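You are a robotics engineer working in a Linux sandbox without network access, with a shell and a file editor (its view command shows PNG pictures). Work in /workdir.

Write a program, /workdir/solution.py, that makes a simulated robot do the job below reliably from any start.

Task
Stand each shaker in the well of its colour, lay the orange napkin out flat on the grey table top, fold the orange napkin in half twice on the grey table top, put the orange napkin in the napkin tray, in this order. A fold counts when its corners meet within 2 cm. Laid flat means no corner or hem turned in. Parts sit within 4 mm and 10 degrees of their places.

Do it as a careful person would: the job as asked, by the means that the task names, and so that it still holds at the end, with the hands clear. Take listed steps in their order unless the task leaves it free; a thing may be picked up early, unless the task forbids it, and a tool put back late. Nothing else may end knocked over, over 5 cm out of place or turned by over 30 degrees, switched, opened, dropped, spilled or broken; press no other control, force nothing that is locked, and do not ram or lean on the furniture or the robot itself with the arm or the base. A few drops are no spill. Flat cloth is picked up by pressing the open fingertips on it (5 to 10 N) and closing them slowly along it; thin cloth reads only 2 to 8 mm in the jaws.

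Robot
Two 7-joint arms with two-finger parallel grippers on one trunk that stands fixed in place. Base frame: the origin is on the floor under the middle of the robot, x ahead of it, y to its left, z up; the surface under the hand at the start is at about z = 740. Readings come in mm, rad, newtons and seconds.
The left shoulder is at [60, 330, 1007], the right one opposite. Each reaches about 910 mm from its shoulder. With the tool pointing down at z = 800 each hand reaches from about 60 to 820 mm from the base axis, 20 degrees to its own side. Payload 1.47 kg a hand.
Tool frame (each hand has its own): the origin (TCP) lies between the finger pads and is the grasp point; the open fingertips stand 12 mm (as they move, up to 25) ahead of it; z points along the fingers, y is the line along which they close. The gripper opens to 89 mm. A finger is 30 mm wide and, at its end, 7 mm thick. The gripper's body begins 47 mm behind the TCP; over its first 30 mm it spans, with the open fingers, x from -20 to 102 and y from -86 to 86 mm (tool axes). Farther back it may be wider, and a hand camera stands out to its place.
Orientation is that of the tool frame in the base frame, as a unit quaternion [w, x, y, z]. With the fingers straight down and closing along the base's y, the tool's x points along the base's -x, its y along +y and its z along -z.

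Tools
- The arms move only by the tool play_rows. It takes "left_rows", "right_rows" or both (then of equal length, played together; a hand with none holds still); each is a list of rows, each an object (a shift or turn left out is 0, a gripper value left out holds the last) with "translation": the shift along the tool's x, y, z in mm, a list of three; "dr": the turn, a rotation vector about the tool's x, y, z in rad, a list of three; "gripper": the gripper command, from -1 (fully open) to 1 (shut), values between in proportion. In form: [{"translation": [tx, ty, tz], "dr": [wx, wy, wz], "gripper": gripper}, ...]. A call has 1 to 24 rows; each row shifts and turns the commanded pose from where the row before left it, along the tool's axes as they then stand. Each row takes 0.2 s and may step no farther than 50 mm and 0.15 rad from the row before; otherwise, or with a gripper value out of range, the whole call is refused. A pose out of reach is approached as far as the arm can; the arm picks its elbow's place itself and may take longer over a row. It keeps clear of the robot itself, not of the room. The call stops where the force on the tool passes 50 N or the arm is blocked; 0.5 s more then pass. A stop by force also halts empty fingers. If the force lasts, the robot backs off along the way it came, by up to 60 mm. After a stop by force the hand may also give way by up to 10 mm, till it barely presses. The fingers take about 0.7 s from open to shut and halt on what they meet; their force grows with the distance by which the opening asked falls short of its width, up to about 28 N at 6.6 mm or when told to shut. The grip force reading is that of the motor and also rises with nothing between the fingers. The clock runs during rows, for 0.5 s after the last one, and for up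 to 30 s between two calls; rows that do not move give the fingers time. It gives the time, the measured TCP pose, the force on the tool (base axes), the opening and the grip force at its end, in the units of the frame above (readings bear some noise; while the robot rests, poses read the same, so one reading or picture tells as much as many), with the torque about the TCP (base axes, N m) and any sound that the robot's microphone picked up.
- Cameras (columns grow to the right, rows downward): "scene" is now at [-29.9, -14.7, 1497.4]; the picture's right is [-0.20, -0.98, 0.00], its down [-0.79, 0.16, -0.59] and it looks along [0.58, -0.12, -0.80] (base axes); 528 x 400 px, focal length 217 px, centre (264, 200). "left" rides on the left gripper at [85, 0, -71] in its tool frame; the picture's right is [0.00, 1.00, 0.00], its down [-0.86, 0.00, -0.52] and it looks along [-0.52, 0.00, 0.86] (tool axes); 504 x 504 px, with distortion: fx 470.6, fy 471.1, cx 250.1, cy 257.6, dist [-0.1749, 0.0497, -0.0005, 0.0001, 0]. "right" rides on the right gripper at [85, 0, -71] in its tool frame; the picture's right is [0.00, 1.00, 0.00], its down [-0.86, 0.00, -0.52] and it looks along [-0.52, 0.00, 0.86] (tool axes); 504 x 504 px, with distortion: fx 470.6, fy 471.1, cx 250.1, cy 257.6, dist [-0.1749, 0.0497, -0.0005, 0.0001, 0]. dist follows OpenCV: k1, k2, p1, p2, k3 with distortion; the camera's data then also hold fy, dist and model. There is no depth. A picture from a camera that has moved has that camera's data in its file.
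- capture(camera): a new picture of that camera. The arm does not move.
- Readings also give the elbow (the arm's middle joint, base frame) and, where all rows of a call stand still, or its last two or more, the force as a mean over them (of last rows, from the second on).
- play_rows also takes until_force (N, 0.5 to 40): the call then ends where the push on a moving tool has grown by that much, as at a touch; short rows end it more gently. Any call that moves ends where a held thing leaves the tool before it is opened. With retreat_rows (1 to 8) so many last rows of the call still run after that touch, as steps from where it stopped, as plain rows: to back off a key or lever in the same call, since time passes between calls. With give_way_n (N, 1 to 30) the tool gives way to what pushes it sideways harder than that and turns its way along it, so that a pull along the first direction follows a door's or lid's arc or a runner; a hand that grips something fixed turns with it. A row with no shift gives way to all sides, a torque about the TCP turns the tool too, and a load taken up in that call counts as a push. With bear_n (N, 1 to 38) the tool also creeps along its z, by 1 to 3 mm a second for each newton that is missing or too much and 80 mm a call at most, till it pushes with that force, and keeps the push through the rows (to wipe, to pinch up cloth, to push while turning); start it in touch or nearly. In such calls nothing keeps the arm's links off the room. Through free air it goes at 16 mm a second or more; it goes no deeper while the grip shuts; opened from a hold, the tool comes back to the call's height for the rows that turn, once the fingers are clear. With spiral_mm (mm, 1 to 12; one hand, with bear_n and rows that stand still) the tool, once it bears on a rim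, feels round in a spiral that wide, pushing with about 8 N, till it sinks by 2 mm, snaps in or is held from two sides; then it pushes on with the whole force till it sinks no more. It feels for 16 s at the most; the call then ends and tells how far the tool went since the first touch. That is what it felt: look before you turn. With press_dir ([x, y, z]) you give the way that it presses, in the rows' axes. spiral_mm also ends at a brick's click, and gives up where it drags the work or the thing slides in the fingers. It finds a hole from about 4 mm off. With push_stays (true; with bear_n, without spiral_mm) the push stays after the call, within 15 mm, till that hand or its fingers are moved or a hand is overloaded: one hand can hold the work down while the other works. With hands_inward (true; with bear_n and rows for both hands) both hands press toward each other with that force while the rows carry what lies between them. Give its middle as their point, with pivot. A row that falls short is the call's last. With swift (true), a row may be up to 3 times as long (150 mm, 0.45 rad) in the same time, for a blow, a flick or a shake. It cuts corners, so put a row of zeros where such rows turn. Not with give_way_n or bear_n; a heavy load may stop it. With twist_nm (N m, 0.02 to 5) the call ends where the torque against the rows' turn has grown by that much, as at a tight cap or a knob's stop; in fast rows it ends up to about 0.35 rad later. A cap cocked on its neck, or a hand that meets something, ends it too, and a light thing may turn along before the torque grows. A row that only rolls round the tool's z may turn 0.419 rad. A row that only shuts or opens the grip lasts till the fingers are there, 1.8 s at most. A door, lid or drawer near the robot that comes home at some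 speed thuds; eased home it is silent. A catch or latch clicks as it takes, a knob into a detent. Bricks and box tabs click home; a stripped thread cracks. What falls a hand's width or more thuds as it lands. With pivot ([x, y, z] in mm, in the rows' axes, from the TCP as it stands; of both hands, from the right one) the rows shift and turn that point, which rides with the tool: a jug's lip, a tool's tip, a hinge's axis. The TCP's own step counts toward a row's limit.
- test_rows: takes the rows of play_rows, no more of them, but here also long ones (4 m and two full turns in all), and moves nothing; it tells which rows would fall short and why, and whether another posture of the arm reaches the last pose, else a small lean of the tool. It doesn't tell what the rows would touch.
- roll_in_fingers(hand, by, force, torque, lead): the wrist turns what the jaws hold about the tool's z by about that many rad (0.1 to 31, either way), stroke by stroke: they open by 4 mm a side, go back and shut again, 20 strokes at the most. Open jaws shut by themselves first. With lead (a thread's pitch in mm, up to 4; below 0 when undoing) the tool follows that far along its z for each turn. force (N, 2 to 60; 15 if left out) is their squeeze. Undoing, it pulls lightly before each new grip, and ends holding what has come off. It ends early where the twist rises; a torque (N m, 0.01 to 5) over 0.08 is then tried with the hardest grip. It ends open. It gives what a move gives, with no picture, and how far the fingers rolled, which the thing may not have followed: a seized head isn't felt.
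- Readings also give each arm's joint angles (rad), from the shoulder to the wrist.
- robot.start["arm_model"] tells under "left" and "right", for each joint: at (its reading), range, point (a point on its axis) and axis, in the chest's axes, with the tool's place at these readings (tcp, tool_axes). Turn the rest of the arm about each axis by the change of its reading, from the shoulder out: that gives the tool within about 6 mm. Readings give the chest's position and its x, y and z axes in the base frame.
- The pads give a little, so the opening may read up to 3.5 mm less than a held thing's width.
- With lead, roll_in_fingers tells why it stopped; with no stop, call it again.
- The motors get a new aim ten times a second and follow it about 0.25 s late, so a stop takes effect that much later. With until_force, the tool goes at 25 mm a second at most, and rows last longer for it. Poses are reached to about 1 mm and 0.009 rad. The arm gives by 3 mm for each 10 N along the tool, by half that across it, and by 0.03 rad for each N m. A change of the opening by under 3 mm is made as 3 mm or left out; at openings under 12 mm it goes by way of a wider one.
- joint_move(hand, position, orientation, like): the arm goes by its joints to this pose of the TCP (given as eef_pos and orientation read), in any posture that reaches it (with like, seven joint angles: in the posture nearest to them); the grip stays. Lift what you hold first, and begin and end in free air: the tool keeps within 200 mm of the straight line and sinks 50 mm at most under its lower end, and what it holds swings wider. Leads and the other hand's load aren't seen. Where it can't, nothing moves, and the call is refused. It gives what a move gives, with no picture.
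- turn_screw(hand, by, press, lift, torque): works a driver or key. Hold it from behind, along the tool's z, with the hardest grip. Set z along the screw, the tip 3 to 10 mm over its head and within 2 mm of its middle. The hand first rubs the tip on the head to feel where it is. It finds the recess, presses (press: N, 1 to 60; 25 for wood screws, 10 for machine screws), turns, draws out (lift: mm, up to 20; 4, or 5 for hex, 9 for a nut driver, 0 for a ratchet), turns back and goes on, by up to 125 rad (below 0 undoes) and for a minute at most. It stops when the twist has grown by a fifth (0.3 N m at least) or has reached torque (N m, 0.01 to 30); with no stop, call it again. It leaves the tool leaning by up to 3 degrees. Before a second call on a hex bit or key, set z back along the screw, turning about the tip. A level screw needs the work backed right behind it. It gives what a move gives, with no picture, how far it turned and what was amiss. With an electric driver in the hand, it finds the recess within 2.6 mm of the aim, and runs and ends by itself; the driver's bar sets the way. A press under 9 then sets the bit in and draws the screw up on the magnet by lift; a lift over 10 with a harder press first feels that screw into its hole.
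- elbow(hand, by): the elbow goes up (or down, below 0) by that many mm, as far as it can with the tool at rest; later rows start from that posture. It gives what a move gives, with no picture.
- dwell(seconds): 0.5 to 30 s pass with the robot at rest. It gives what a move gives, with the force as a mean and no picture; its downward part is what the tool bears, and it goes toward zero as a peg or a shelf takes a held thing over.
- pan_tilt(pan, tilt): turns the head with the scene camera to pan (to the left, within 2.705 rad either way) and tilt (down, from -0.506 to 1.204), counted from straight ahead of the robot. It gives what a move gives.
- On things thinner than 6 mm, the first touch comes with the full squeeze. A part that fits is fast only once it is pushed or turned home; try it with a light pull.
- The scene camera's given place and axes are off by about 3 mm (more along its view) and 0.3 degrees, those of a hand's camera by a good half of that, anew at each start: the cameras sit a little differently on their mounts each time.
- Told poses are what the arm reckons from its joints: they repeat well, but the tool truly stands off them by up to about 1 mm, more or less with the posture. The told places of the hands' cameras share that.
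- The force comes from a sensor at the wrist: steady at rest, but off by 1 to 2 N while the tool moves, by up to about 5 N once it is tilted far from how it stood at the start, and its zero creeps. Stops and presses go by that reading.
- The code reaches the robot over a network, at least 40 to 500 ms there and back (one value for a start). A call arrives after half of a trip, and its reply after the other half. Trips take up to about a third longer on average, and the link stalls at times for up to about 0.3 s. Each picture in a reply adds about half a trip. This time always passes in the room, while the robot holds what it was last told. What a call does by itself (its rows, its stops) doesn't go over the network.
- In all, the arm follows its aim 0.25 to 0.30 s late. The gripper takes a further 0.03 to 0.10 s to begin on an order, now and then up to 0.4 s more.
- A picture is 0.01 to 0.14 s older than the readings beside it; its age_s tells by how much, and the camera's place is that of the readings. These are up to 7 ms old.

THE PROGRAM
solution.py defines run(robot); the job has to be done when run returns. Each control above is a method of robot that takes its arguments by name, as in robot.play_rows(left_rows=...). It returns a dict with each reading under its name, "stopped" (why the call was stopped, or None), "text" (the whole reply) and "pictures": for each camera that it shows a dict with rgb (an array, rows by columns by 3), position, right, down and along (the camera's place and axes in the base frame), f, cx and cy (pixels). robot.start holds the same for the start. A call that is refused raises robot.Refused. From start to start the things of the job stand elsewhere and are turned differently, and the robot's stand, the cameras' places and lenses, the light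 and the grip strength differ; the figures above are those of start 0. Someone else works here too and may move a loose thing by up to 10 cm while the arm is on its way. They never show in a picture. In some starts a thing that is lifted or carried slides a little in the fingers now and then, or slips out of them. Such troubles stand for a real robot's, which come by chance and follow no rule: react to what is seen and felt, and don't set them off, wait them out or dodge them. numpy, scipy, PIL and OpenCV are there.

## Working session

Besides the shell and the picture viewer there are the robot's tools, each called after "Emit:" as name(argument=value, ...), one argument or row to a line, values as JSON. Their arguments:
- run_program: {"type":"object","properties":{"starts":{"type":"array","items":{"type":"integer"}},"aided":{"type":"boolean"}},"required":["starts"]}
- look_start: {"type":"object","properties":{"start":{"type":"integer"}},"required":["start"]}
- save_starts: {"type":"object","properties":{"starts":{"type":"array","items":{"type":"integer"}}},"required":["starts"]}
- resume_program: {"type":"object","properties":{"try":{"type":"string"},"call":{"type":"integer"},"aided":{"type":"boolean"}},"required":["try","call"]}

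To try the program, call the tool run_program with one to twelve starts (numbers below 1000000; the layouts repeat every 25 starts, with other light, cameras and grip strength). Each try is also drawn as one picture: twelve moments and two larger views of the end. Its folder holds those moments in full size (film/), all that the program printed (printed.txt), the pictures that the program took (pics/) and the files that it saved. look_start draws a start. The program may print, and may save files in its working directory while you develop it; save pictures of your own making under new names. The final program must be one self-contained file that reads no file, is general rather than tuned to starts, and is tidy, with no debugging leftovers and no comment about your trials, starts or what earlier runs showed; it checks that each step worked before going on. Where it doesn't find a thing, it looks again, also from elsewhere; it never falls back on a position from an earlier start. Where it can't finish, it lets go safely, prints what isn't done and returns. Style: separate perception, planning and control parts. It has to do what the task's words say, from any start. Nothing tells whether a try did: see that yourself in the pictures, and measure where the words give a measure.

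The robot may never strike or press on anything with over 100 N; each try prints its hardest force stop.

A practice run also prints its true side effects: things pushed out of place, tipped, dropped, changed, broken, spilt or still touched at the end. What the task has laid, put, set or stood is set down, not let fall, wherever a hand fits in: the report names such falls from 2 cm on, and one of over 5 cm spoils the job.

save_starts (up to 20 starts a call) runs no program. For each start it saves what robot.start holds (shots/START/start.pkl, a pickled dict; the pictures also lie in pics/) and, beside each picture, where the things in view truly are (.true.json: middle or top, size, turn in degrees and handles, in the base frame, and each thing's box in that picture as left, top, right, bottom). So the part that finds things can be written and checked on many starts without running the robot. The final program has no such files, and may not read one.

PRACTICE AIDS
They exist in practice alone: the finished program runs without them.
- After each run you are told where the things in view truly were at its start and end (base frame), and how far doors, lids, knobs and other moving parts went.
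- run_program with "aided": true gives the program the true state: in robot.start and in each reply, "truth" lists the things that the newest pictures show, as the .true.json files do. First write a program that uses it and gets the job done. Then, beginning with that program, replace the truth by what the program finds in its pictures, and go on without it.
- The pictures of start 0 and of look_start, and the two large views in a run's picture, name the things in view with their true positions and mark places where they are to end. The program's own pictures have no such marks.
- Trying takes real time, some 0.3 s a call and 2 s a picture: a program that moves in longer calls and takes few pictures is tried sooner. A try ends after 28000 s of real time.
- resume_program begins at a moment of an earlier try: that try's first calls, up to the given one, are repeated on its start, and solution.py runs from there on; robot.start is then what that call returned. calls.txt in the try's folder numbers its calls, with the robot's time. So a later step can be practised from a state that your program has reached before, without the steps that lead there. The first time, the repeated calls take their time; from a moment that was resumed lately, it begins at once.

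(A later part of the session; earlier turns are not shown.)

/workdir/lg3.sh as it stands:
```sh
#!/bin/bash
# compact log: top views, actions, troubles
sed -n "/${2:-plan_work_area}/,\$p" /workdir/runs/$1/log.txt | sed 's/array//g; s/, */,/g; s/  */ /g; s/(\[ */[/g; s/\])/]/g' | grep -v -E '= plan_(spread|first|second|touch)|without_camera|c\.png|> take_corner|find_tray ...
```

```bash
cd /workdir; for s in 34 26 40; do echo == $s; sed 's/array//g; s/, */,/g; s/  */ /g' runs/071_start$s/log.txt | cut -c1-170 | head -42; tail -2 runs/071_start$s/log.txt | cut -c1-200; done
```

```text
== 34
 7.3 > stand_shakers call 2 []
 13.5 = find_tray Slab(centre=([ 628.,-358.]),yaw=0.0,size=(196.0,196.0),top=764.0)
 13.5 = survey []
 13.5 > bring_home call 9 ['blue']
 48.9 > bring_home call 26 ['black']
 59.4 STOPPED stopped in row 5 (right hand): the held thing left the tool; the commanded pose is now the measured one
 59.4 Trying again: the black shaker has left the fingers
 73.0 = find_tray Slab(centre=([ 628.8,-358.8]),yaw=0.029403289563508572,size=(196.0,196.0),top=764.0)
 73.0 = survey []
 73.0 > stand_up call 44 ['black']
 112.5 = find_tray Slab(centre=([ 628.,-358.]),yaw=0.0,size=(196.0,196.0),top=764.0)
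 112.5 = survey []
 112.5 > stand_up call 62 ['black']
 159.5 = find_tray Slab(centre=([ 628.,-358.]),yaw=0.0,size=(196.0,196.0),top=764.0)
 159.5 = survey []
 159.5 > stand_up call 82 ['black']
 205.0 = find_tray Slab(centre=([ 628.8,-358.5]),yaw=0.027770636576640917,size=(196.0,196.0),top=764.0)
 205.0 = survey []
 205.0 > stand_up call 103 ['black']
 236.1 Trying again: the black shaker is not in the fingers
 249.2 = find_tray Slab(centre=([ 628.,-358.]),yaw=0.0,size=(196.0,196.0),top=764.0)
 249.2 = survey []
 249.2 > stand_up call 123 ['black']
 284.0 = find_tray Slab(centre=([ 629.,-358.]),yaw=0.0,size=(196.0,196.0),top=764.0)
 284.0 = survey []
 284.0 > stand_up call 141 ['black']
 302.9 STOPPED stopped in row 5 (right hand): the held thing left the tool; the commanded pose is now the measured one
 302.9 Trying again: the black shaker has not got to the free spot
 315.4 = find_tray Slab(centre=([ 629. ,-358.6]),yaw=0.03332099718350223,size=(196.0,196.0),top=764.0)
 315.4 = survey []
 315.4 > stand_up call 157 ['black']
 368.4 = find_tray Slab(centre=([ 628.,-358.]),yaw=0.0,size=(196.0,196.0),top=764.0)
 368.4 = survey []
 368.4 > stand_up call 180 ['black']
 384.3 Trying again: the fingers met something on their way round the black shaker
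 397.2 = find_tray Slab(centre=([ 628.,-358.]),yaw=0.0,size=(196.0,196.0),top=764.0)
 397.2 = survey []
 397.2 > stand_up call 194 ['black']
 419.2 SHORT ['right hand out of reach,approached as far as the arm can: row 8 (row 8: the arm is stretched; short by 7.0 mm and 0.07 rad)']
 426.5 SHORT ['right hand out of reach,approached as far as the arm can: row 1 (row 1: the arm is stretched; short by 9.0 mm and 0.0 rad)']
 427.4 SHORT ['right hand out of reach,approached as far as the arm can: row 1 (row 1: the arm is stretched; short by 36.0 mm and 0.0 rad)']
 438.5 = find_tray Slab(centre=([ 628.,-359.]),yaw=0.0,size=(196.0,196.0),top=764.0)
 651.5 Trying again: the black shaker is not in the fingers
 654.3 Giving up: the shakers do not all get into their wells. Not done: standing each shaker in its well; laying the napkin flat, folding it twice and putting it in the tray; checking that the shaker
== 26
 7.7 > stand_shakers call 2 []
 14.4 = find_tray Slab(centre=([ 592.1,-344.5]),yaw=-0.04995837204685083,size=(196.0,196.0),top=764.0)
 14.4 = survey []
 14.4 > bring_home call 9 ['green']
 49.1 > bring_home call 25 ['yellow']
 74.5 > bring_home call 40 ['red']
 97.7 > bring_home call 55 ['black']
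 132.2 > bring_home call 72 ['blue']
 166.6 = find_tray Slab(centre=([ 592.1,-344.2]),yaw=-0.05875572523376427,size=(196.0,196.0),top=764.0)
 175.3 = find_tray Slab(centre=([ 592.1,-344.2]),yaw=-0.05875572523376427,size=(196.0,196.0),top=764.0)
 175.3 = survey ['stand']
 175.3 Trying again: not in view: stand
 189.5 = find_tray Slab(centre=([ 592.1,-344.1]),yaw=-0.05875572523376427,size=(196.0,196.0),top=764.0)
 198.0 = find_tray Slab(centre=([ 592.1,-344.1]),yaw=-0.05875572523376427,size=(196.0,196.0),top=764.0)
 198.0 = survey ['stand']
 198.0 Trying again: not in view: stand
 213.4 = find_tray Slab(centre=([ 592.2,-344.1]),yaw=-0.05708086322421302,size=(196.0,196.0),top=764.0)
 222.2 = find_tray Slab(centre=([ 592.2,-344.1]),yaw=-0.05708086322421302,size=(196.0,196.0),top=764.0)
 222.2 = survey ['stand']
 222.2 Trying again: not in view: stand
 237.6 = find_tray Slab(centre=([ 592.1,-344. ]),yaw=-0.05258305045917844,size=(196.0,196.0),top=764.0)
 246.0 = find_tray Slab(centre=([ 592.1,-344. ]),yaw=-0.05258305045917844,size=(196.0,196.0),top=764.0)
 246.0 = survey ['stand']
 246.0 Trying again: not in view: stand
 260.2 = find_tray Slab(centre=([ 591.9,-344.1]),yaw=-0.04758309867060895,size=(196.0,196.0),top=764.0)
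 269.2 = find_tray Slab(centre=([ 591.9,-344.1]),yaw=-0.04758309867060895,size=(196.0,196.0),top=764.0)
 269.2 = survey ['stand']
 269.2 Trying again: not in view: stand
 284.4 = find_tray Slab(centre=([ 592.2,-344. ]),yaw=-0.05258305045917844,size=(196.0,196.0),top=764.0)
 292.8 = find_tray Slab(centre=([ 592.2,-344. ]),yaw=-0.05258305045917844,size=(196.0,196.0),top=764.0)
 292.8 = survey ['stand']
 292.8 Trying again: not in view: stand
 307.8 = find_tray Slab(centre=([ 592.2,-344. ]),yaw=-0.055498546062542786,size=(196.0,196.0),top=764.0)
 316.0 = find_tray Slab(centre=([ 592.2,-344. ]),yaw=-0.055498546062542786,size=(196.0,196.0),top=764.0)
 316.0 = survey ['stand']
 316.0 Trying again: not in view: stand
 331.2 = find_tray Slab(centre=([ 592. ,-344.2]),yaw=-0.055498546062542786,size=(196.0,196.0),top=764.0)
 339.7 = find_tray Slab(centre=([ 592. ,-344.2]),yaw=-0.055498546062542786,size=(196.0,196.0),top=764.0)
 339.7 = survey ['stand']
 339.7 Trying again: not in view: stand
 353.8 = find_tray Slab(centre=([ 592.1,-344.2]),yaw=-0.05258305045917844,size=(196.0,196.0),top=764.0)
 363.4 = find_tray Slab(centre=([ 592.1,-344.2]),yaw=-0.05258305045917844,size=(196.0,196.0),top=764.0)
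 512.5 Trying again: not in view: stand
 512.5 Giving up: the shakers do not all get into their wells. Not done: standing each shaker in its well; laying the napkin flat, folding it twice and putting it in the tray; checking that the shaker
== 40
 6.2 > stand_shakers call 2 []
 11.8 = find_tray Slab(centre=([ 695.4,-352.9]),yaw=-0.16514874446632088,size=(196.0,196.0),top=764.0)
 11.8 = survey []
 11.8 > bring_home call 9 ['green']
 39.3 > bring_home call 25 ['black']
 48.9 STOPPED stopped in row 5 (right hand): the held thing left the tool; the commanded pose is now the measured one
 48.9 Trying again: the black shaker has left the fingers
 60.2 = find_tray Slab(centre=([ 695.3,-353.6]),yaw=-0.17073525748497964,size=(196.0,196.0),top=764.0)
 60.2 = survey []
 60.2 > bring_home call 43 ['black']
 87.7 > bring_home call 59 ['yellow']
 95.9 Trying again: the yellow shaker is not where it stood
 107.7 = find_tray Slab(centre=([ 695.1,-353.3]),yaw=-0.17073525748497964,size=(196.0,196.0),top=764.0)
 107.7 = survey []
 107.7 > bring_home call 72 ['yellow']
 125.0 STOPPED stopped in row 10 (left hand): the held thing left the tool; the commanded pose is now the measured one
 125.0 Trying again: the yellow shaker has left the fingers
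 137.5 = find_tray Slab(centre=([ 695.3,-353.2]),yaw=-0.16514874446632088,size=(196.0,196.0),top=764.0)
 137.5 = survey []
 137.5 > stand_up call 91 ['yellow']
 153.3 SHORT ['left hand out of reach,approached as far as the arm can: row 15 (row 15: the arm is stretched; short by 2.0 mm and 0.14 rad)']
 155.6 SHORT ['left hand out of reach,approached as far as the arm can: row 2 (row 2: the arm is stretched; short by 23.0 mm and 0.0 rad)']
 172.8 SHORT ['left hand out of reach,approached as far as the arm can: row 12 (row 12: the arm is stretched; short by 9.0 mm and 0.122 rad)']
 179.9 SHORT ['left hand out of reach,approached as far as the arm can: row 2 (row 2: the arm is stretched; short by 27.0 mm and 0.0 rad)']
 180.7 SHORT ['left hand out of reach,approached as far as the arm can: row 1 (row 1: the arm is stretched; short by 31.0 mm and 0.0 rad)']
 190.8 = find_tray Slab(centre=([ 695.3,-353.4]),yaw=-0.17073525748497964,size=(196.0,196.0),top=764.0)
 190.8 = survey []
 190.8 > stand_up call 118 ['yellow']
 206.1 SHORT ['right hand out of reach,approached as far as the arm can: row 7 (row 7: joint 3,7 at its end (1 is at the shoulder); short by 2.0 mm and 0.087 rad)']
 240.1 = find_tray Slab(centre=([ 695.5,-353.1]),yaw=-0.16514874446632088,size=(196.0,196.0),top=764.0)
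 240.1 = survey []
 240.1 > bring_home call 143 ['yellow']
 266.5 > bring_home call 159 ['blue']
 292.0 > bring_home call 175 ['red']
 328.9 = find_tray Slab(centre=([ 695.5,-353.2]),yaw=-0.17073525748497964,size=(196.0,196.0),top=764.0)
 336.5 = find_tray Slab(centre=([ 695.5,-353.2]),yaw=-0.17073525748497964,size=(196.0,196.0),top=764.0)
 336.5 = survey ['stand']
 336.5 Trying again: not in view: stand
 349.3 = find_tray Slab(centre=([ 695.4,-353.3]),yaw=-0.17073525748497964,size=(196.0,196.0),top=764.0)
 357.9 = find_tray Slab(centre=([ 695.4,-353.3]),yaw=-0.17073525748497964,size=(196.0,196.0),top=764.0)
 357.9 = survey ['stand']
 357.9 Trying again: not in view: stand
 521.5 Trying again: not in view: stand
 521.5 Giving up: the shakers do not all get into their wells. Not done: standing each shaker in its well; laying the napkin flat, folding it twice and putting it in the tray; checking that the shaker
```

```bash
cd /workdir && cat src/g_shakers.py; sed -n '/^def measure_ring/,/^def find_tray/p' src/b_percep.py | tail -22
```

```text
# ======================================================================================================
# The job's steps
# ======================================================================================================

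SURVEYS = (     # places of the hands' cameras; each further set is used only while something is missing
    ({"left": (410, 110, 1270), "right": (410, -310, 1270)}, {"left": (720, 110, 1270), "right": (700, -320, 1270)}),
    ({"left": (540, 320, 1290), "right": (540, -60, 1290)}, {"left": (700, 380, 1270), "right": (690, -90, 1270)}),
)


def other_hand(hand):
    return HANDS[1 - HANDS.index(hand)]


def interpret(world, above, slanted):
    """Renew what is known from pictures of the whole table. Returns the names of what they do not show."""
    world.table = world.table or find_table(above)
    if world.table is None:
        return ["table's edge"]
    found = {"stand": find_stand(above), "tray": find_tray(above, world.table), "napkin": find_napkin(above)}
    missing = [name for name, thing in found.items() if thing is None]
    for name in found.keys() - missing:
        setattr(world, name, found[name])
    if world.stand is None:
        return missing
    world.standing = name_shakers(above + [slanted], standing_caps(above, world.table, world.stand), world.standing)
    lying = {colour: find_lying(above, colour, world.table, world.stand) for colour in COLOURS if colour not in world.standing}
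    world.lying = {colour: shaker for colour, shaker in lying.items() if shaker}
    world.bare = bare_table(above + [slanted], world.table, [slab for slab in (world.stand, world.tray) if slab], world.bare)
    return missing + [f"{colour} shaker" for colour, shaker in lying.items() if not shaker]


def survey(arms, world):
    """Look over the whole table, from more places if anything is not seen. Returns the names of what is missing."""
    arms.rest()
    slanted, above = arms.look("scene"), []
    for stations in SURVEYS:
        for station in stations:
            arms.travel({hand: camera_pose(place) for hand, place in station.items()}, FULL_GAP)
            above += [arms.look(hand) for hand in station]
        missing = interpret(world, above, slanted)
        if not missing:
            break
    return missing


# ---- shakers -----------------------------------------------------------------------------------------

def grip_rigid(arms, hand, position, frame, width, name):
    """From above this pose, lower the open fingers round a thing and shut them on it."""
    arms.move({hand: [Step(position + 42 * UP, frame)]})
    if arms.feel_down(hand, position[2], 4.0):
        raise Trouble(f"the fingers met something on their way round the {name}")
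    arms.move({hand: [Step(gap=width + 4), Step(gap=0.0), Step()]})
    if not arms.holds(hand, width):
        raise Trouble(f"the {name} is not in the fingers")


def set_down(arms, hand, z):
    """Lower the held shaker till it rests, at about this height of the TCP, and leave it."""
    arms.move({hand: [Step(at_height(arms.position(hand), min(arms.position(hand)[2], z + 22.0)))]}, pace=25.0)
    arms.feel_down(hand, z - 12.0, 4.0)
    arms.set_gap(arms.gap(hand) + 12.0, hand)
    arms.lift(50.0, hand)


def grasp_shaker(arms, world, colour, plan):
    """Take a standing shaker after a close look at it."""
    hand, cap, frame = plan.hand, world.standing.pop(colour), tool_frame(plan.pick_yaw, plan.tilt)
    arms.rest(other_hand(hand))
    arms.travel({hand: (cap + (LOOK_RISE - GRASP_DEPTH) * UP, frame)}, PICK_GAP)
    caps = find_caps(arms.look(hand), Grid.around(cap, 24, 0.5), cap[2])
    if not caps:
        raise Trouble(f"the {colour} shaker is not where it stood")
    grip_rigid(arms, hand, at_height(caps[0][1], cap[2] - GRASP_DEPTH), frame, 2 * SHAKER_RADIUS, f"{colour} shaker")


def held_cap(arms, hand, picture, colour):
    cap = measure_cap(picture, arms.position(hand) + GRASP_DEPTH * UP, 12)
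    if cap is None or not arms.holds(hand, 2 * SHAKER_RADIUS):
        raise Trouble(f"the {colour} shaker has left the fingers")
    return cap


def seat_shaker(arms, world, colour, hand, height_error):
    """From the place before its well, look at the well and at the held shaker and put the one in the other."""
    picture = arms.look(hand)
    picture.place[2] -= height_error
    position, frame = arms.pose(hand)
    foot_to_tcp = position - held_cap(arms, hand, picture, colour) + SHAKER_HEIGHT * UP
    well = measure_ring(picture, well_of(world.stand, colour), colour)
    if well is None:
        raise Trouble(f"the {colour} well is not where it was")
    arms.move({hand: [Step(at_height(well + foot_to_tcp[:2], position[2]))]}, pace=25.0)
    arms.settle(hand, at_height(well, STAND_TOP + 5) + foot_to_tcp, frame)
    floor = WELL_FLOOR + foot_to_tcp[2]
    arms.feel_down(hand, floor - 6, 4.0)
    for search in ({}, {"spiral_mm": 4.0}):
        if arms.position(hand)[2] > floor + 8:
            arms.move({hand: [Step(rows=8)]}, bear_n=8.0, press_dir=arms.down_in_tool(hand), **search)
    if arms.position(hand)[2] > floor + 8:
        raise Trouble(f"the {colour} shaker does not enter its well")
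    arms.set_gap(RELEASE_GAP, hand)
    arms.lift(40.0, hand)
    world.standing[colour] = at_height(well, WELL_FLOOR + SHAKER_HEIGHT)


def bring_home(arms, world, colour, plan):
    """Carry a standing shaker to its well; if it cannot be seated, it is put back."""
    hand, cap = plan.hand, world.standing[colour]
    grasp_shaker(arms, world, colour, plan)
    start = arms.position(hand)
    way = [Step(*pose) for pose in plan_carry(world, colour, start, plan)[:-1]]
    height_error = held_cap(arms, hand, arms.look(hand), colour)[2] - cap[2]
    try:
        arms.move({hand: way + [Step()]}, pace=30.0)
        seat_shaker(arms, world, colour, hand, height_error)
    except Trouble:
        if arms.holds(hand, 2 * SHAKER_RADIUS):
            arms.move({hand: [Step(at_height(arms.position(hand), way[-1].position[2]))] + way[::-1]}, pace=30.0)
            set_down(arms, hand, start[2])
        raise


def put_aside(arms, world, colour, plan):
    """Stand a shaker on a free spot of the table."""
    grasp_shaker(arms, world, colour, plan)
    way = plan_carry(world, colour, arms.position(plan.hand), plan)
    if arms.move({plan.hand: [Step(*pose) for pose in way]}, pace=30.0):
        raise Trouble(f"the {colour} shaker has not got to the free spot")
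    set_down(arms, plan.hand, plan.target[2] - GRASP_DEPTH)


def carry_lying(arms, colour, carry):
    grip_rigid(arms, carry.hand, *carry.poses[0], carry.width, f"{colour} shaker")
    if arms.move({carry.hand: [Step(*pose) for pose in carry.poses[1:-1]]}, pace=30.0):
        raise Trouble(f"the {colour} shaker has not got to the free spot")
    set_down(arms, carry.hand, carry.poses[-1][0][2])


def hover_over(arms, carry):
    position, frame = carry.poses[0]
    arms.rest(other_hand(carry.hand))
    arms.travel({carry.hand: (position + LOOK_RISE * UP, frame)}, min(carry.width + 24.0, WIDE_GAP))


def stand_up(arms, world, colour):
    """Find the cap of a lying shaker and turn it upright; one that lies badly is first laid down in the open."""
    for shaker in cap_ends(world.lying[colour]):
        if carry := plan_stand_up(world, colour, shaker):
            hover_over(arms, carry)
            face = lying_cap(arms.look(carry.hand), shaker)
            if face is not None:
                shift = at_height(face - shaker.point(SHAKER_HEIGHT / 2), 0.0)
                carry.poses[:2] = [(position + shift, frame) for position, frame in carry.poses[:2]]
                return carry_lying(arms, colour, carry)
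    carry = plan_relay(world, colour)
    if carry is None:
        raise Trouble(f"the {colour} shaker lies where no hand can take it")
    hover_over(arms, carry)
    return carry_lying(arms, colour, carry)


def slide_stand(arms, world, shift, turn):
    """Take the stand by its near end and slide it over the table."""
    grip = plan_stand_grip(world, shift, turn)
    if grip is None:
        raise Trouble("the stand cannot be slid")
    hand, start, end = grip
    arms.rest(other_hand(hand))
    arms.travel({hand: (start[0] + LOOK_RISE * UP, start[1])}, WIDE_GAP)
    grip_rigid(arms, hand, *start, STAND_SIZE[1], "stand")
    stopped = arms.move({hand: [Step(*end, rows=16)]}, pace=6.0, until_force=20.0)
    share = norm(arms.position(hand) - start[0]) / norm(end[0] - start[0]) if stopped else 1.0
    world.stand_shift, world.stand_turn = world.stand_shift + share * shift, world.stand_turn + share * turn
    arms.set_gap(WIDE_GAP, hand)
    arms.lift(70.0, hand)
    if stopped:
        raise Trouble("the stand has met something")


def seat_standing_shakers(arms, world):
    """Seat the shakers, those of the far wells first; one that cannot go straight to its well is set aside."""
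    while todo := [colour for colour in COLOURS if not world.is_home(colour)]:
        todo.sort(key=lambda c: -min(norm(well_of(world.stand, c) - shoulder[:2]) for shoulder in SHOULDERS.values()))
        astray = [colour for colour in todo if world.stand.distance(world.standing[colour]) < 0]
        plans = ((c, plan_transfer(world, c, seated_cap(world.stand, c))) for c in ([] if astray else todo))
        if chosen := next(((colour, plan) for colour, plan in plans if plan), None):
            bring_home(arms, world, *chosen)
            continue
        plans = ((colour, plan_aside(world, colour)) for colour in astray or todo)
        if chosen := next(((colour, plan) for colour, plan in plans if plan), None):
            return put_aside(arms, world, *chosen)
        raise Trouble("no hand can take the shakers that are left")
    return None


def shaker_round(arms, world):
    """Look, and do what is due next for the shakers. Returns whether they are all home."""
    if missing := survey(arms, world):
        raise Trouble("not in view: " + ", ".join(missing))
    todo = [colour for colour in COLOURS if not world.is_home(colour)]
    if world.lying:
        stand_up(arms, world, next(iter(world.lying)))
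    elif not all(well_in_reach(world.stand, colour) for colour in todo):
        shift = plan_stand_shift(world)
        if shift is None:
            raise Trouble("the far wells cannot be brought within reach")
        slide_stand(arms, world, *shift)
    elif todo:
        seat_standing_shakers(arms, world)
    elif norm(world.stand_shift) > 8.0 or abs(world.stand_turn) > 0.05:
        slide_stand(arms, world, -world.stand_shift, -world.stand_turn)
    else:
        return True
    return False


def free_hands(arms):
    """Set down whatever rigid thing a hand still holds, and draw the hands up."""
    for hand in HANDS:
        if arms.position(hand)[2] < TRAVEL_Z + 30.0:
            if arms.is_gripping(hand):
                arms.feel_down(hand, TABLE_Z + 24.0, 4.0)
            arms.set_gap(max(arms.gap(hand) + 12.0, RELEASE_GAP), hand)
            arms.lift(50.0, hand)


def stand_shakers(arms, world):
    for _ in range(16):
        try:
            if shaker_round(arms, world):
                return
        except Trouble as trouble:
            print(f"Trying again: {trouble}")
            free_hands(arms)
    raise Trouble("the shakers do not all get into their wells")


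    angles = np.linspace(0, 2 * math.pi, 90, endpoint=False)
    rays = np.stack([np.cos(angles), np.sin(angles)], -1)
    contrast = unit(np.subtract(PAINT["wood"], PAINT[colour]) - 0.5 * np.mean(np.subtract(PAINT["wood"], PAINT[colour])))
    centre = np.array(near[:2], float)
    for spread in (4.5, 2.5, 1.5):
        radii = RING_RADIUS + np.arange(-spread - 1, spread + 1.01, 0.25)
        colours, seen = picture.sample(at_height(centre + rays[:, None] * radii[:, None], STAND_TOP))
        slope = ndimage.gaussian_filter1d(colours @ contrast, 2.0, axis=1, order=1)[:, 4:-4]
        edge, strength = radii[4:-4][slope.argmax(1)], slope.max(1)
        usable = seen.all(1) & (strength > 0.3 * np.percentile(strength, 80))
        terms = np.column_stack([rays, np.ones(len(rays))])
        fit = np.zeros(3)
        for scale in (spread, spread / 2, spread / 4, 0.4):
            weight = usable / (1 + ((edge - RING_RADIUS - terms @ fit) / scale) ** 2)
            fit = np.linalg.lstsq(np.vstack([terms * weight[:, None], [0, 0, 3.0]]),
                                  np.append((edge - RING_RADIUS) * weight, 0), rcond=None)[0]
        centre += fit[:2]
    agreeing = usable & (np.abs(edge - RING_RADIUS - terms @ fit) < 0.6)
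    return centre if agreeing.mean() > 0.4 and abs(fit[2]) < 1.2 else None


def find_tray(pictures, table):
```

```bash
cd /workdir && for s in 48 33; do echo == $s; grep -E "Trying|STOPPED|SHORT|stand_up|slide_stand|put_aside|survey \['" runs/071_start$s/log.txt | cut -c1-130 | head -14; echo ..; ./lg3.sh 071_start$s plan_work_area 135 | grep -v TRUTH | sed -E 's/ len \[[^]]*\]//; s/ dents \[[^]]*\]//; s/ rum [0-9]+//' | head -70; done
```

```text
== 48
  13.0 > slide_stand call 9 [-0.2792526803190927]
 195.9 > slide_stand call 115 [0.2792526803190927]
 280.0    STOPPED stopped in row 9 (left hand): the held thing left the tool; the commanded pose is now the measured one
 294.7 Trying again: the napkin has slipped from the left hand
 604.1    STOPPED stopped in row 3 (right hand): the held thing left the tool; the commanded pose is now the measured one
 607.5 Trying again: the napkin has slipped from the right hand
..
 231.6 = plan_work_area Slab(centre=[490.,68.],yaw=0.0,size=(273.0,273.0),top=740.0)
 231.6 = plan_stand_retreat None
 239.5 n0239.png area 0.363 gaps [15.3 22. 29.3 12.4]
 239.5 > slide_napkin call 133 ['right']
 257.9 n0257.png area 0.593 gaps [18.8 55. 12.8 40. ]
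 257.9 > hang_and_lay call 142 []
 280.0 STOPPED stopped in row 9 (left hand): the held thing left the tool; the commanded pose is now the measured one
 294.7 Trying again: the napkin has slipped from the left hand
 317.3 n0317.png area 0.528 gaps [13.1 67.2 17.6 29.1]
 317.3 > hang_and_lay call 168 []
 381.5 n0381.png area 0.723 gaps [ 1.6 50.3 9.3 37.3]
 381.5 > hang_and_lay call 199 []
 446.6 n0446.png area 0.945 gaps [17.6 11.6 26.8 3.5]
 450.6 = corner_flaws ([17.9,11.9,26. ,2.8],[6. ,0. ,0.9,0.3])
 450.6 > touch_up call 231 ['stroke',corner=0,gap=17)]
 466.7 > touch_up call 238 ['stroke',corner=1,gap=11)]
 479.7 > touch_up call 244 ['stroke',corner=2,gap=25)]
 499.7 n0499.png area 0.956 gaps [10.7 1. 24.9 3.9]
 503.8 = corner_flaws ([11.2,-1.3,24.4,3.4],[5.3,0. ,0. ,0. ])
 503.8 > touch_up call 256 ['stroke',corner=0,gap=11)]
 519.2 > touch_up call 263 ['stroke',corner=2,gap=24)]
 539.0 n0539.png area 0.957 gaps [11.3 1.1 25.1 4.1]
 543.2 = corner_flaws ([11.8,-1.5,25.3,3. ],[5.3,0. ,0.5,0. ])
 543.2 > touch_up call 275 ['unroll',corner=0,gap=11)]
 562.5 n0562.png area 0.925 gaps [17.2 5.1 25.4 6.6]
 566.9 = corner_flaws ([16. ,3.2,25.6,5.4],[0. ,0. ,0.4,0.8])
 566.9 > hang_and_lay call 287 []
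 604.1 STOPPED stopped in row 3 (right hand): the held thing left the tool; the commanded pose is now the measured one
 607.5 Trying again: the napkin has slipped from the right hand
 632.3 n0632.png area 0.514 gaps [19.4 45. 25. 27.7]
 632.3 > slide_napkin call 317 ['left']
 648.8 n0648.png area 0.532 gaps [12.1 51.6 28. 36. ]
 648.8 > slide_napkin call 325 ['right']
 668.8 n0668.png area 0.625 gaps [ 5.5 61.3 39.8 49.6]
 668.8 > draw_out call 334 []
 704.9 n0704.png area 0.475 gaps [31.7 12.3 46.2 16.2]
 704.9 > slide_napkin call 350 ['left']
 724.5 n0724.png area 0.611 gaps [28.2 8.4 25.9 19.9]
 724.5 > slide_napkin call 358 ['left']
 739.6 n0739.png area 0.641 gaps [30.3 6.8 21.1 11.2]
 739.6 > hang_and_lay call 366 []
 799.8 TROUBLE r = f(*a,**k)
 File "solution.py",line 2100,in hang_and_lay
 arms.lift(30.0,*HANDS)
 ~~~~~~~~~^^^^^^^^^^^^^^
 File "solution.py",line 1730,in lift
 self.move({hand: [Step(self.position(hand) + height * UP)] for hand in hands},pace=15.0)
 ~~~~~~~~~^^^^^^^^^^^^^^^^^^^^^^^^^^^^^^^^^^^^^^^^^^^^^^^^^^^^^^^^^^^^^^^^^^^^^^^^^^^^^^^^
 File "solution.py",line 1606,in move
 stopped = self._take(self.robot.play_rows(**batch,**options))["stopped"]
 ~~~~~~~~~~^^^^^^^^^^^^^^^^^^^^^^^^^^^^^^^^^^^^^^^^^^
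 File "solution.py",line 2441,in _take
 if reply.get('t',0) > self.t0 + CAP: raise Cap()
 ^^^^^^^^^^^
<run_path>.Cap

== 33
  21.7 Trying again: the red shaker is not where it stood
 509.1    STOPPED stopped in row 17 (right hand): the held thing left the tool; the commanded pose is now the measured one
 509.1 Trying again: the napkin has slipped from the right hand
 657.0 Trying again: the napkin has been moved
..
 152.4 = plan_work_area Slab(centre=[442.,-84.],yaw=0.0,size=(273.0,273.0),top=740.0)
 152.4 = plan_stand_retreat None
 160.3 n0160.png area 0.381 gaps [ 3.2 23.8 17.1 40.4]
 160.3 > hang_and_lay call 106 []
 231.9 n0231.png area 0.927 gaps [4.3 9.8 7.3 2.8]
 231.9 > hang_and_lay call 137 []
 284.4 n0284.png area 0.974 gaps [11.4 3.5 5.1 1.4]
 288.1 = corner_flaws ([11.7,4.2,2.1,-1. ],[4.7,0. ,0. ,1.4])
 288.1 > touch_up call 165 ['stroke',corner=0,gap=11)]
 307.5 n0307.png area 0.980 gaps [0.9 3.6 4.6 2.3]
 311.2 = corner_flaws ([2.7,4.1,1.9,-2.1],[6.8,0. ,0. ,0.9])
 315.2 n0315.png area 0.981 gaps [0.9 3.3 5.3 1.8]
 319.1 n0319.png area 0.980 gaps [0.7 3.6 4.5 1.6]
 319.1 > make_fold call 181 []
 350.8 n0350.png area 0.498 gaps [ 3.8 5.4 13.9 13.7]
 353.6 n0353.png area 0.498 gaps [ 3.6 4.9 13.9 13.8]
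 357.7 n0357.png area 0.497 gaps [ 3. 5.4 13.9 13.8]
 357.7 > flip_over call 196 []
 372.4 = corner_shift [0. 0.]
 381.6 n0381.png area 0.248 gaps [6.7 4.2 4.6 8.6]
 381.6 > press_hem call 208 []
 407.7 n0407.png area 0.252 gaps [7.9 5. 6.2 6.7]
 407.7 > put_in_tray call 221 []
 424.0 = trailing_angle -0.12302201029811943
 424.0 true angle -0.06
 426.5 = trailing_angle -0.040317297984888256
 426.5 true angle 0.09
 429.0 = trailing_angle 0.038313737060191144
 429.0 true angle 0.16
 441.5 n0441.png area 0.264 gaps [10.6 2.6 10.2 8.7]
 441.5 > draw_out call 247 []
 475.9 n0475.png area 0.255 gaps [24.7 14.9 15.3 1.2]
 475.9 > hang_and_lay call 263 []
 509.1 STOPPED stopped in row 17 (right hand): the held thing left the tool; the commanded pose is now the measured one
 509.1 Trying again: the napkin has slipped from the right hand
 531.8 n0531.png area 0.383 gaps [10.7 18.6 9.8 15.5]
 531.8 > slide_napkin call 289 ['right']
 546.9 n0546.png area 0.388 gaps [26.7 8.3 6.7 29.9]
 546.9 > slide_napkin call 297 ['right']
 566.0 n0566.png area 0.412 gaps [28.7 1.2 8. 33.9]
 566.0 > hang_and_lay call 307 []
 635.4 n0635.png area 0.376 gaps [36.1 35.8 7. 5.3]
 635.4 > slide_napkin call 344 ['left']
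 654.3 n0654.png area 0.373 gaps [ 5.5 13.6 90.1 37.8]
 654.3 > slide_napkin call 353 ['right']
 657.0 Trying again: the napkin has been moved
 662.6 n0662.png area 0.371 gaps [ 6.5 33.6 95.1 36.8]
 662.6 > hang_and_lay call 359 []
 720.8 n0720.png area 0.799 gaps [12.3 23.8 11.3 9.7]
 720.8 > hang_and_lay call 389 []
 777.1 n0777.png area 0.971 gaps [19.7 8.5 10.6 0.5]
 780.8 = corner_flaws ([19.5,10.7,9.9,0. ],[4.5,11.5,0. ,1. ])
 780.8 > touch_up call 419 ['stroke',corner=0,gap=19)]
 797.0 > touch_up call 426 ['bend',corner=1,gap=10)]
 797.0 TROUBLE ^^^^^^^^^^^^^^^^^^^^^^^^^^^^^^^^^^^^^^^^^^^^^^^^^^^^^^^^^^^^^^^^^^^^^^^^^^^
 max(stroke.gaps[0] for stroke in strokes.values()),TRAVEL_Z - TABLE_Z - 20.0)
 ^^^^^^^^^^^^^^^^^^^^^^^^^^^^^^^^^^^^^^^^^^^^^^^^^^^^^^^^^^^^^^^^^^^^^^^^^^^^^^
 File "solution.py",line 1637,in travel
 self.move(ways)
 ~~~~~~~~~^^^^^^
 File "solution.py",line 1606,in move
 stopped = self._take(self.robot.play_rows(**batch,**options))["stopped"]
 ~~~~~~~~~~^^^^^^^^^^^^^^^^^^^^^^^^^^^^^^^^^^^^^^^^^^
 File "solution.py",line 2441,in _take
 if reply.get('t',0) > self.t0 + CAP: raise Cap()
 ^^^^^^^^^^^
<run_path>.Cap
```

```bash
cd /workdir && for s in 43 45 37; do echo == $s; grep -E "Trying|stand_up|slide_stand|put_aside|survey \['" runs/071_start$s/log.txt | cut -c1-130 | head -14; echo ..; ./lg3.sh 071_start$s plan_work_area 135 | grep -v -E "TRUTH|STOPPED|^ File|\^\^" | sed -E 's/ len \[[^]]*\]//; s/ dents \[[^]]*\]//; s/ rum [0-9]+//' | head -52; done; grep -E "n0(381|407|441)|TRUTH" runs/071_start33/log.txt | sed -n '/n0381/,/n0475/p' | head -12 | sed 's/array//g; s/, */,/g; s/  */ /g' | cut -c1-160
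```

```text
== 43
  13.6 > slide_stand call 9 [0.3490658503988659]
 107.1 Trying again: the blue shaker does not enter its well
 217.4 > put_aside call 110 ['black']
 356.4 > put_aside call 191 ['yellow']
 385.0 > put_aside call 209 ['yellow']
 420.7 > put_aside call 228 ['yellow']
 499.7 > slide_stand call 272 [-0.3490658503988659]
..
 534.1 = plan_work_area Slab(centre=[498.,116.],yaw=0.0,size=(273.0,273.0),top=740.0)
 534.1 = plan_stand_retreat None
 543.6 n0543.png area 0.408 gaps [ 4.5 17.7 17.2 33.5]
 543.6 > hang_and_lay call 290 []
 612.2 n0612.png area 1.009 gaps [ 2.5 10.6 2.5 0.1]
 616.6 = corner_flaws ([1.9,12.8,2.3,0.1],[0. ,6.9,0. ,0. ])
 616.6 > touch_up call 324 ['stroke',corner=1,gap=12)]
 637.9 n0637.png area 1.016 gaps [2.2 0.7 2.2 0.5]
 642.3 = corner_flaws ([1.7,2.2,2.5,-0.3],[0. ,4.2,0. ,0. ])
 648.3 n0648.png area 1.016 gaps [1.5 0.8 2.8 0.5]
 652.8 n0652.png area 1.016 gaps [2.1 1. 2.3 0.4]
 652.8 > make_fold call 340 []
 690.0 n0690.png area 0.513 gaps [1.2 2.3 2. 1.9]
 693.3 n0693.png area 0.511 gaps [0.5 1.5 1.4 1.6]
 697.8 n0697.png area 0.512 gaps [0.9 2. 1.8 2.1]
 697.8 > flip_over call 355 []
 714.8 = corner_shift [ 3.7 -8.2]
 725.1 n0725.png area 0.260 gaps [2.8 3.2 0.8 3.7]
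 725.1 > press_hem call 367 []
 749.3 n0749.png area 0.262 gaps [3. 2.6 0.7 4.7]
 749.3 > put_in_tray call 379 []
 768.3 = trailing_angle 0.36632358091535666
 768.3 true angle 0.23
 772.0 = trailing_angle 0.26848853469023926
 772.0 true angle 0.23
 775.4 = trailing_angle 0.11642853209822901
 775.4 true angle 0.05
 781.1 SHORT ['left hand out of reach,approached as far as the arm can: row 1 (row 1: the arm is stretched; short by 9.0 mm and 0.0 rad
 791.7 n0791.png area 0.257 gaps [2.9 4.8 0.5 1.7]
 791.7 > stand_shakers call 405 []
 798.2 TROUBLE tion.py",line 2464,in g
 r = f(*a,**k)
 arms.travel({hand: camera_pose(place) for hand,place in station.items()},FULL_GAP)
 self.move(ways)
 stopped = self._take(self.robot.play_rows(**batch,**options))["stopped"]
 if reply.get('t',0) > self.t0 + CAP: raise Cap()
<run_path>.Cap

== 45
 693.6 Trying again: the fingers do not hold all layers of the napkin
 719.6 Trying again: the fingers do not hold all layers of the napkin
..
 129.8 = plan_work_area Slab(centre=[394.,-84.],yaw=0.0,size=(273.0,273.0),top=740.0)
 129.8 = plan_stand_retreat None
 137.4 n0137.png area 0.402 gaps [ 6.8 7.2 0.3 48.2]
 137.4 > hang_and_lay call 94 []
 202.6 n0202.png area 0.966 gaps [ 1.8 4.6 2.3 11.8]
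 206.4 = corner_flaws ([2.7,2.6,-1.1,11.8],[2.4,1.9,2.4,2.4])
 206.4 > touch_up call 127 ['stroke',corner=3,gap=11)]
 225.2 n0225.png area 0.980 gaps [1.7 3.4 2.6 1.7]
 229.0 = corner_flaws ([1.1,2.2,-2. ,2.1],[0.4,2.7,2.5,0. ])
 233.0 n0233.png area 0.981 gaps [1.9 3.4 2.4 1.8]
 237.3 n0237.png area 0.978 gaps [1.5 3.5 2.6 1.8]
 237.3 > make_fold call 143 []
 277.2 n0277.png area 0.500 gaps [2.8 7.5 0.6 0.4]
 279.9 n0279.png area 0.499 gaps [2.7 7.2 0.6 0.7]
 283.8 n0283.png area 0.500 gaps [2.3 7.1 0.5 0.5]
 283.8 > flip_over call 158 []
 298.1 = corner_shift [-1.5 5.4]
 307.2 n0307.png area 0.287 gaps [0.2 7.9 0.6 2.3]
 307.2 > draw_out call 170 []
 338.0 n0338.png area 0.250 gaps [ 0.3 24. 8.6 33.5]
 338.0 > slide_napkin call 186 ['left']
 358.1 n0358.png area 0.286 gaps [ 0.9 22.1 4.4 42.3]
 358.1 > hang_and_lay call 195 []
 429.8 n0429.png area 0.443 gaps [33.3 7.5 28.4 4.2]
 429.8 > slide_napkin call 230 ['right']
 447.7 n0447.png area 0.461 gaps [52.2 11.4 25.2 4.7]
 447.7 > slide_napkin call 238 ['right']
 462.5 n0462.png area 0.457 gaps [48.5 9.1 23.1 3.2]
 462.5 > hang_and_lay call 246 []
 514.4 n0514.png area 0.966 gaps [14.9 2.8 8.3 3.4]
 518.2 = corner_flaws ([13.2,3.6,10.2,10.9],[0. ,2.1,5. ,16.4])
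 518.2 > touch_up call 276 ['stroke',corner=0,gap=13)]
 534.3 > touch_up call 283 ['stroke',corner=2,gap=10)]
 544.5 > touch_up call 289 ['bend',corner=3,gap=10)]
 574.8 n0574.png area 0.972 gaps [6.3 4.2 3.1 2.1]
 578.4 = corner_flaws ([5.4,4.8,4.1,1.8],[0. ,2.2,5.5,0. ])
 582.6 n0582.png area 0.972 gaps [6.3 4.4 2.4 2.1]
 586.5 n0586.png area 0.971 gaps [6. 4.7 3.3 2.2]
 586.5 > make_fold call 305 []
 621.5 n0621.png area 0.494 gaps [6. 7.2 2. 1.3]
 624.2 n0624.png area 0.492 gaps [5.9 7.1 2.8 0.5]
 628.0 n0628.png area 0.491 gaps [6.4 6.9 1.1 1.5]
 628.0 > flip_over call 320 []
 642.4 = corner_shift [ 1.7 13.1]
 651.7 n0651.png area 0.254 gaps [3.8 6.6 3.1 2.5]
 651.7 > press_hem call 332 []
 677.5 n0677.png area 0.258 gaps [2.8 5. 3.2 2.8]
 677.5 > put_in_tray call 345 []
 693.6 Trying again: the fingers do not hold all layers of the napkin
 702.9 n0702.png area 0.258 gaps [3. 5.4 3.6 2.6]
 702.9 > put_in_tray call 358 []
 719.6 Trying again: the fingers do not hold all layers of the napkin
== 37
 170.0 > put_aside call 89 ['red']
..
 254.3 = plan_work_area Slab(centre=[394.,-196.],yaw=0.0,size=(273.0,273.0),top=740.0)
 254.3 = plan_stand_retreat None
 263.3 n0263.png area 0.372 gaps [ 9.6 6.4 25.9 29. ]
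 263.3 > slide_napkin call 134 ['right']
 283.7 n0283.png area 0.680 gaps [ 0.2 9. 13.7 20.1]
 283.7 > hang_and_lay call 143 []
 369.2 n0369.png area 0.962 gaps [ 9.5 16.8 3.4 2.3]
 373.9 = corner_flaws ([9.4,21.2,3.1,2.6],[2.7,13.9,0. ,0. ])
 373.9 > touch_up call 179 ['stroke',corner=0,gap=9)]
 394.3 > touch_up call 186 ['stroke',corner=1,gap=21)]
 408.9 > touch_up call 192 ['stroke',corner=3,gap=30)]
 426.2 n0426.png area 0.981 gaps [2.3 0.3 2.4 2.5]
 431.0 = corner_flaws ([0.7,1.1,2.4,3. ],[0. ,7.5,0. ,0. ])
 436.6 n0436.png area 0.982 gaps [2.2 0.4 2.2 2.6]
 441.5 n0441.png area 0.980 gaps [2.3 0.6 2.5 3. ]
 441.5 > make_fold call 207 []
 491.3 n0491.png area 0.496 gaps [0.6 3.7 0.3 2.3]
 495.0 n0495.png area 0.497 gaps [0.8 3.4 0.4 2.6]
 499.8 n0499.png area 0.496 gaps [1.1 3.8 1.2 2.1]
 499.8 > flip_over call 222 []
 518.1 = corner_shift [-1. 7.3]
 529.0 n0529.png area 0.247 gaps [1.6 3.8 0.8 1.7]
 529.0 > press_hem call 234 []
 556.8 n0556.png area 0.253 gaps [2.7 3.7 0.8 4.9]
 556.8 > put_in_tray call 246 []
 578.1 = trailing_angle 0.18790129193329497
 578.1 true angle 0.30
 581.9 = trailing_angle 0.14536996912885103
 581.9 true angle 0.28
 585.8 = trailing_angle 0.022020491597077196
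 585.8 true angle 0.15
 601.2 n0601.png area 0.255 gaps [2.1 5.3 3. 1.3]
 601.2 > stand_shakers call 272 []
 381.6 n0381.png area 0.248 len [137.3 140. 132. 133.7] gaps [6.7 4.2 4.6 8.6] dents [3.8 0.7 2.9 4.4] rum 2153 mid [443.6 -4.2] [([509,-75],0.16)]
 381.6 TRUTH [[378,64,743],[382,58,751],[394,72,747],[400,30,767]] 0.26 784.0 sides [11,19,47,47] diag 18 37
 407.7 n0407.png area 0.252 len [139.6 142.3 134.7 131.8] gaps [7.9 5. 6.2 6.7] dents [1.9 0.7 2.7 3.3] rum 2069 mid [445. -3.] [([514,-70],0.29)]
 407.7 TRUTH [[376,61,741],[387,44,749],[388,67,742],[397,39,762]] 0.27 779.0 sides [22,24,36,37] diag 13 17
 424.0 TRUTH tow [ 525.5 -257.2] [[424,-143,741],[434,-162,749],[436,-141,743],[439,-165,755]] 0.23 794.0 sides [23,22,27,30] diag 12 8
 426.5 TRUTH tow [ 569.2 -301.3] [[450,-203,741],[463,-219,749],[462,-199,744],[467,-220,750]] 0.23 800.0 sides [22,21,22,26] diag 13 4
 429.0 TRUTH tow [ 611.6 -343.9] [[478,-253,742],[492,-265,751],[497,-245,741],[501,-265,745]] 0.24 800.0 sides [21,23,21,26] diag 21 11
 441.5 n0441.png area 0.264 len [139.7 137.3 128.6 158.3] gaps [10.6 2.6 10.2 8.7] dents [1.6 2.3 3. 4.5] rum 2104 mid [ 629.3 -376.2] [([546,-325],0.32)]
 441.5 TRUTH [[549,-328,761],[562,-339,759],[567,-318,751],[571,-338,753]] 0.27 771.0 sides [17,23,20,25] diag 23 11
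 475.9 TRUTH [[443,-50,741],[495,-93,749],[336,-121,741],[345,-140,744]] 0.26 784.0 sides [68,162,21,133] diag 128 157
 531.8 TRUTH [[362,68,754],[479,-69,741],[552,-188,741],[407,-135,741]] 0.4 766.0 sides [181,140,154,208] diag 319 98
 546.9 TRUTH [[402,39,754],[513,-93,741],[603,-224,741],[446,-164,741]] 0.41 764.0 sides [173,159,168,208] diag 331 98
```

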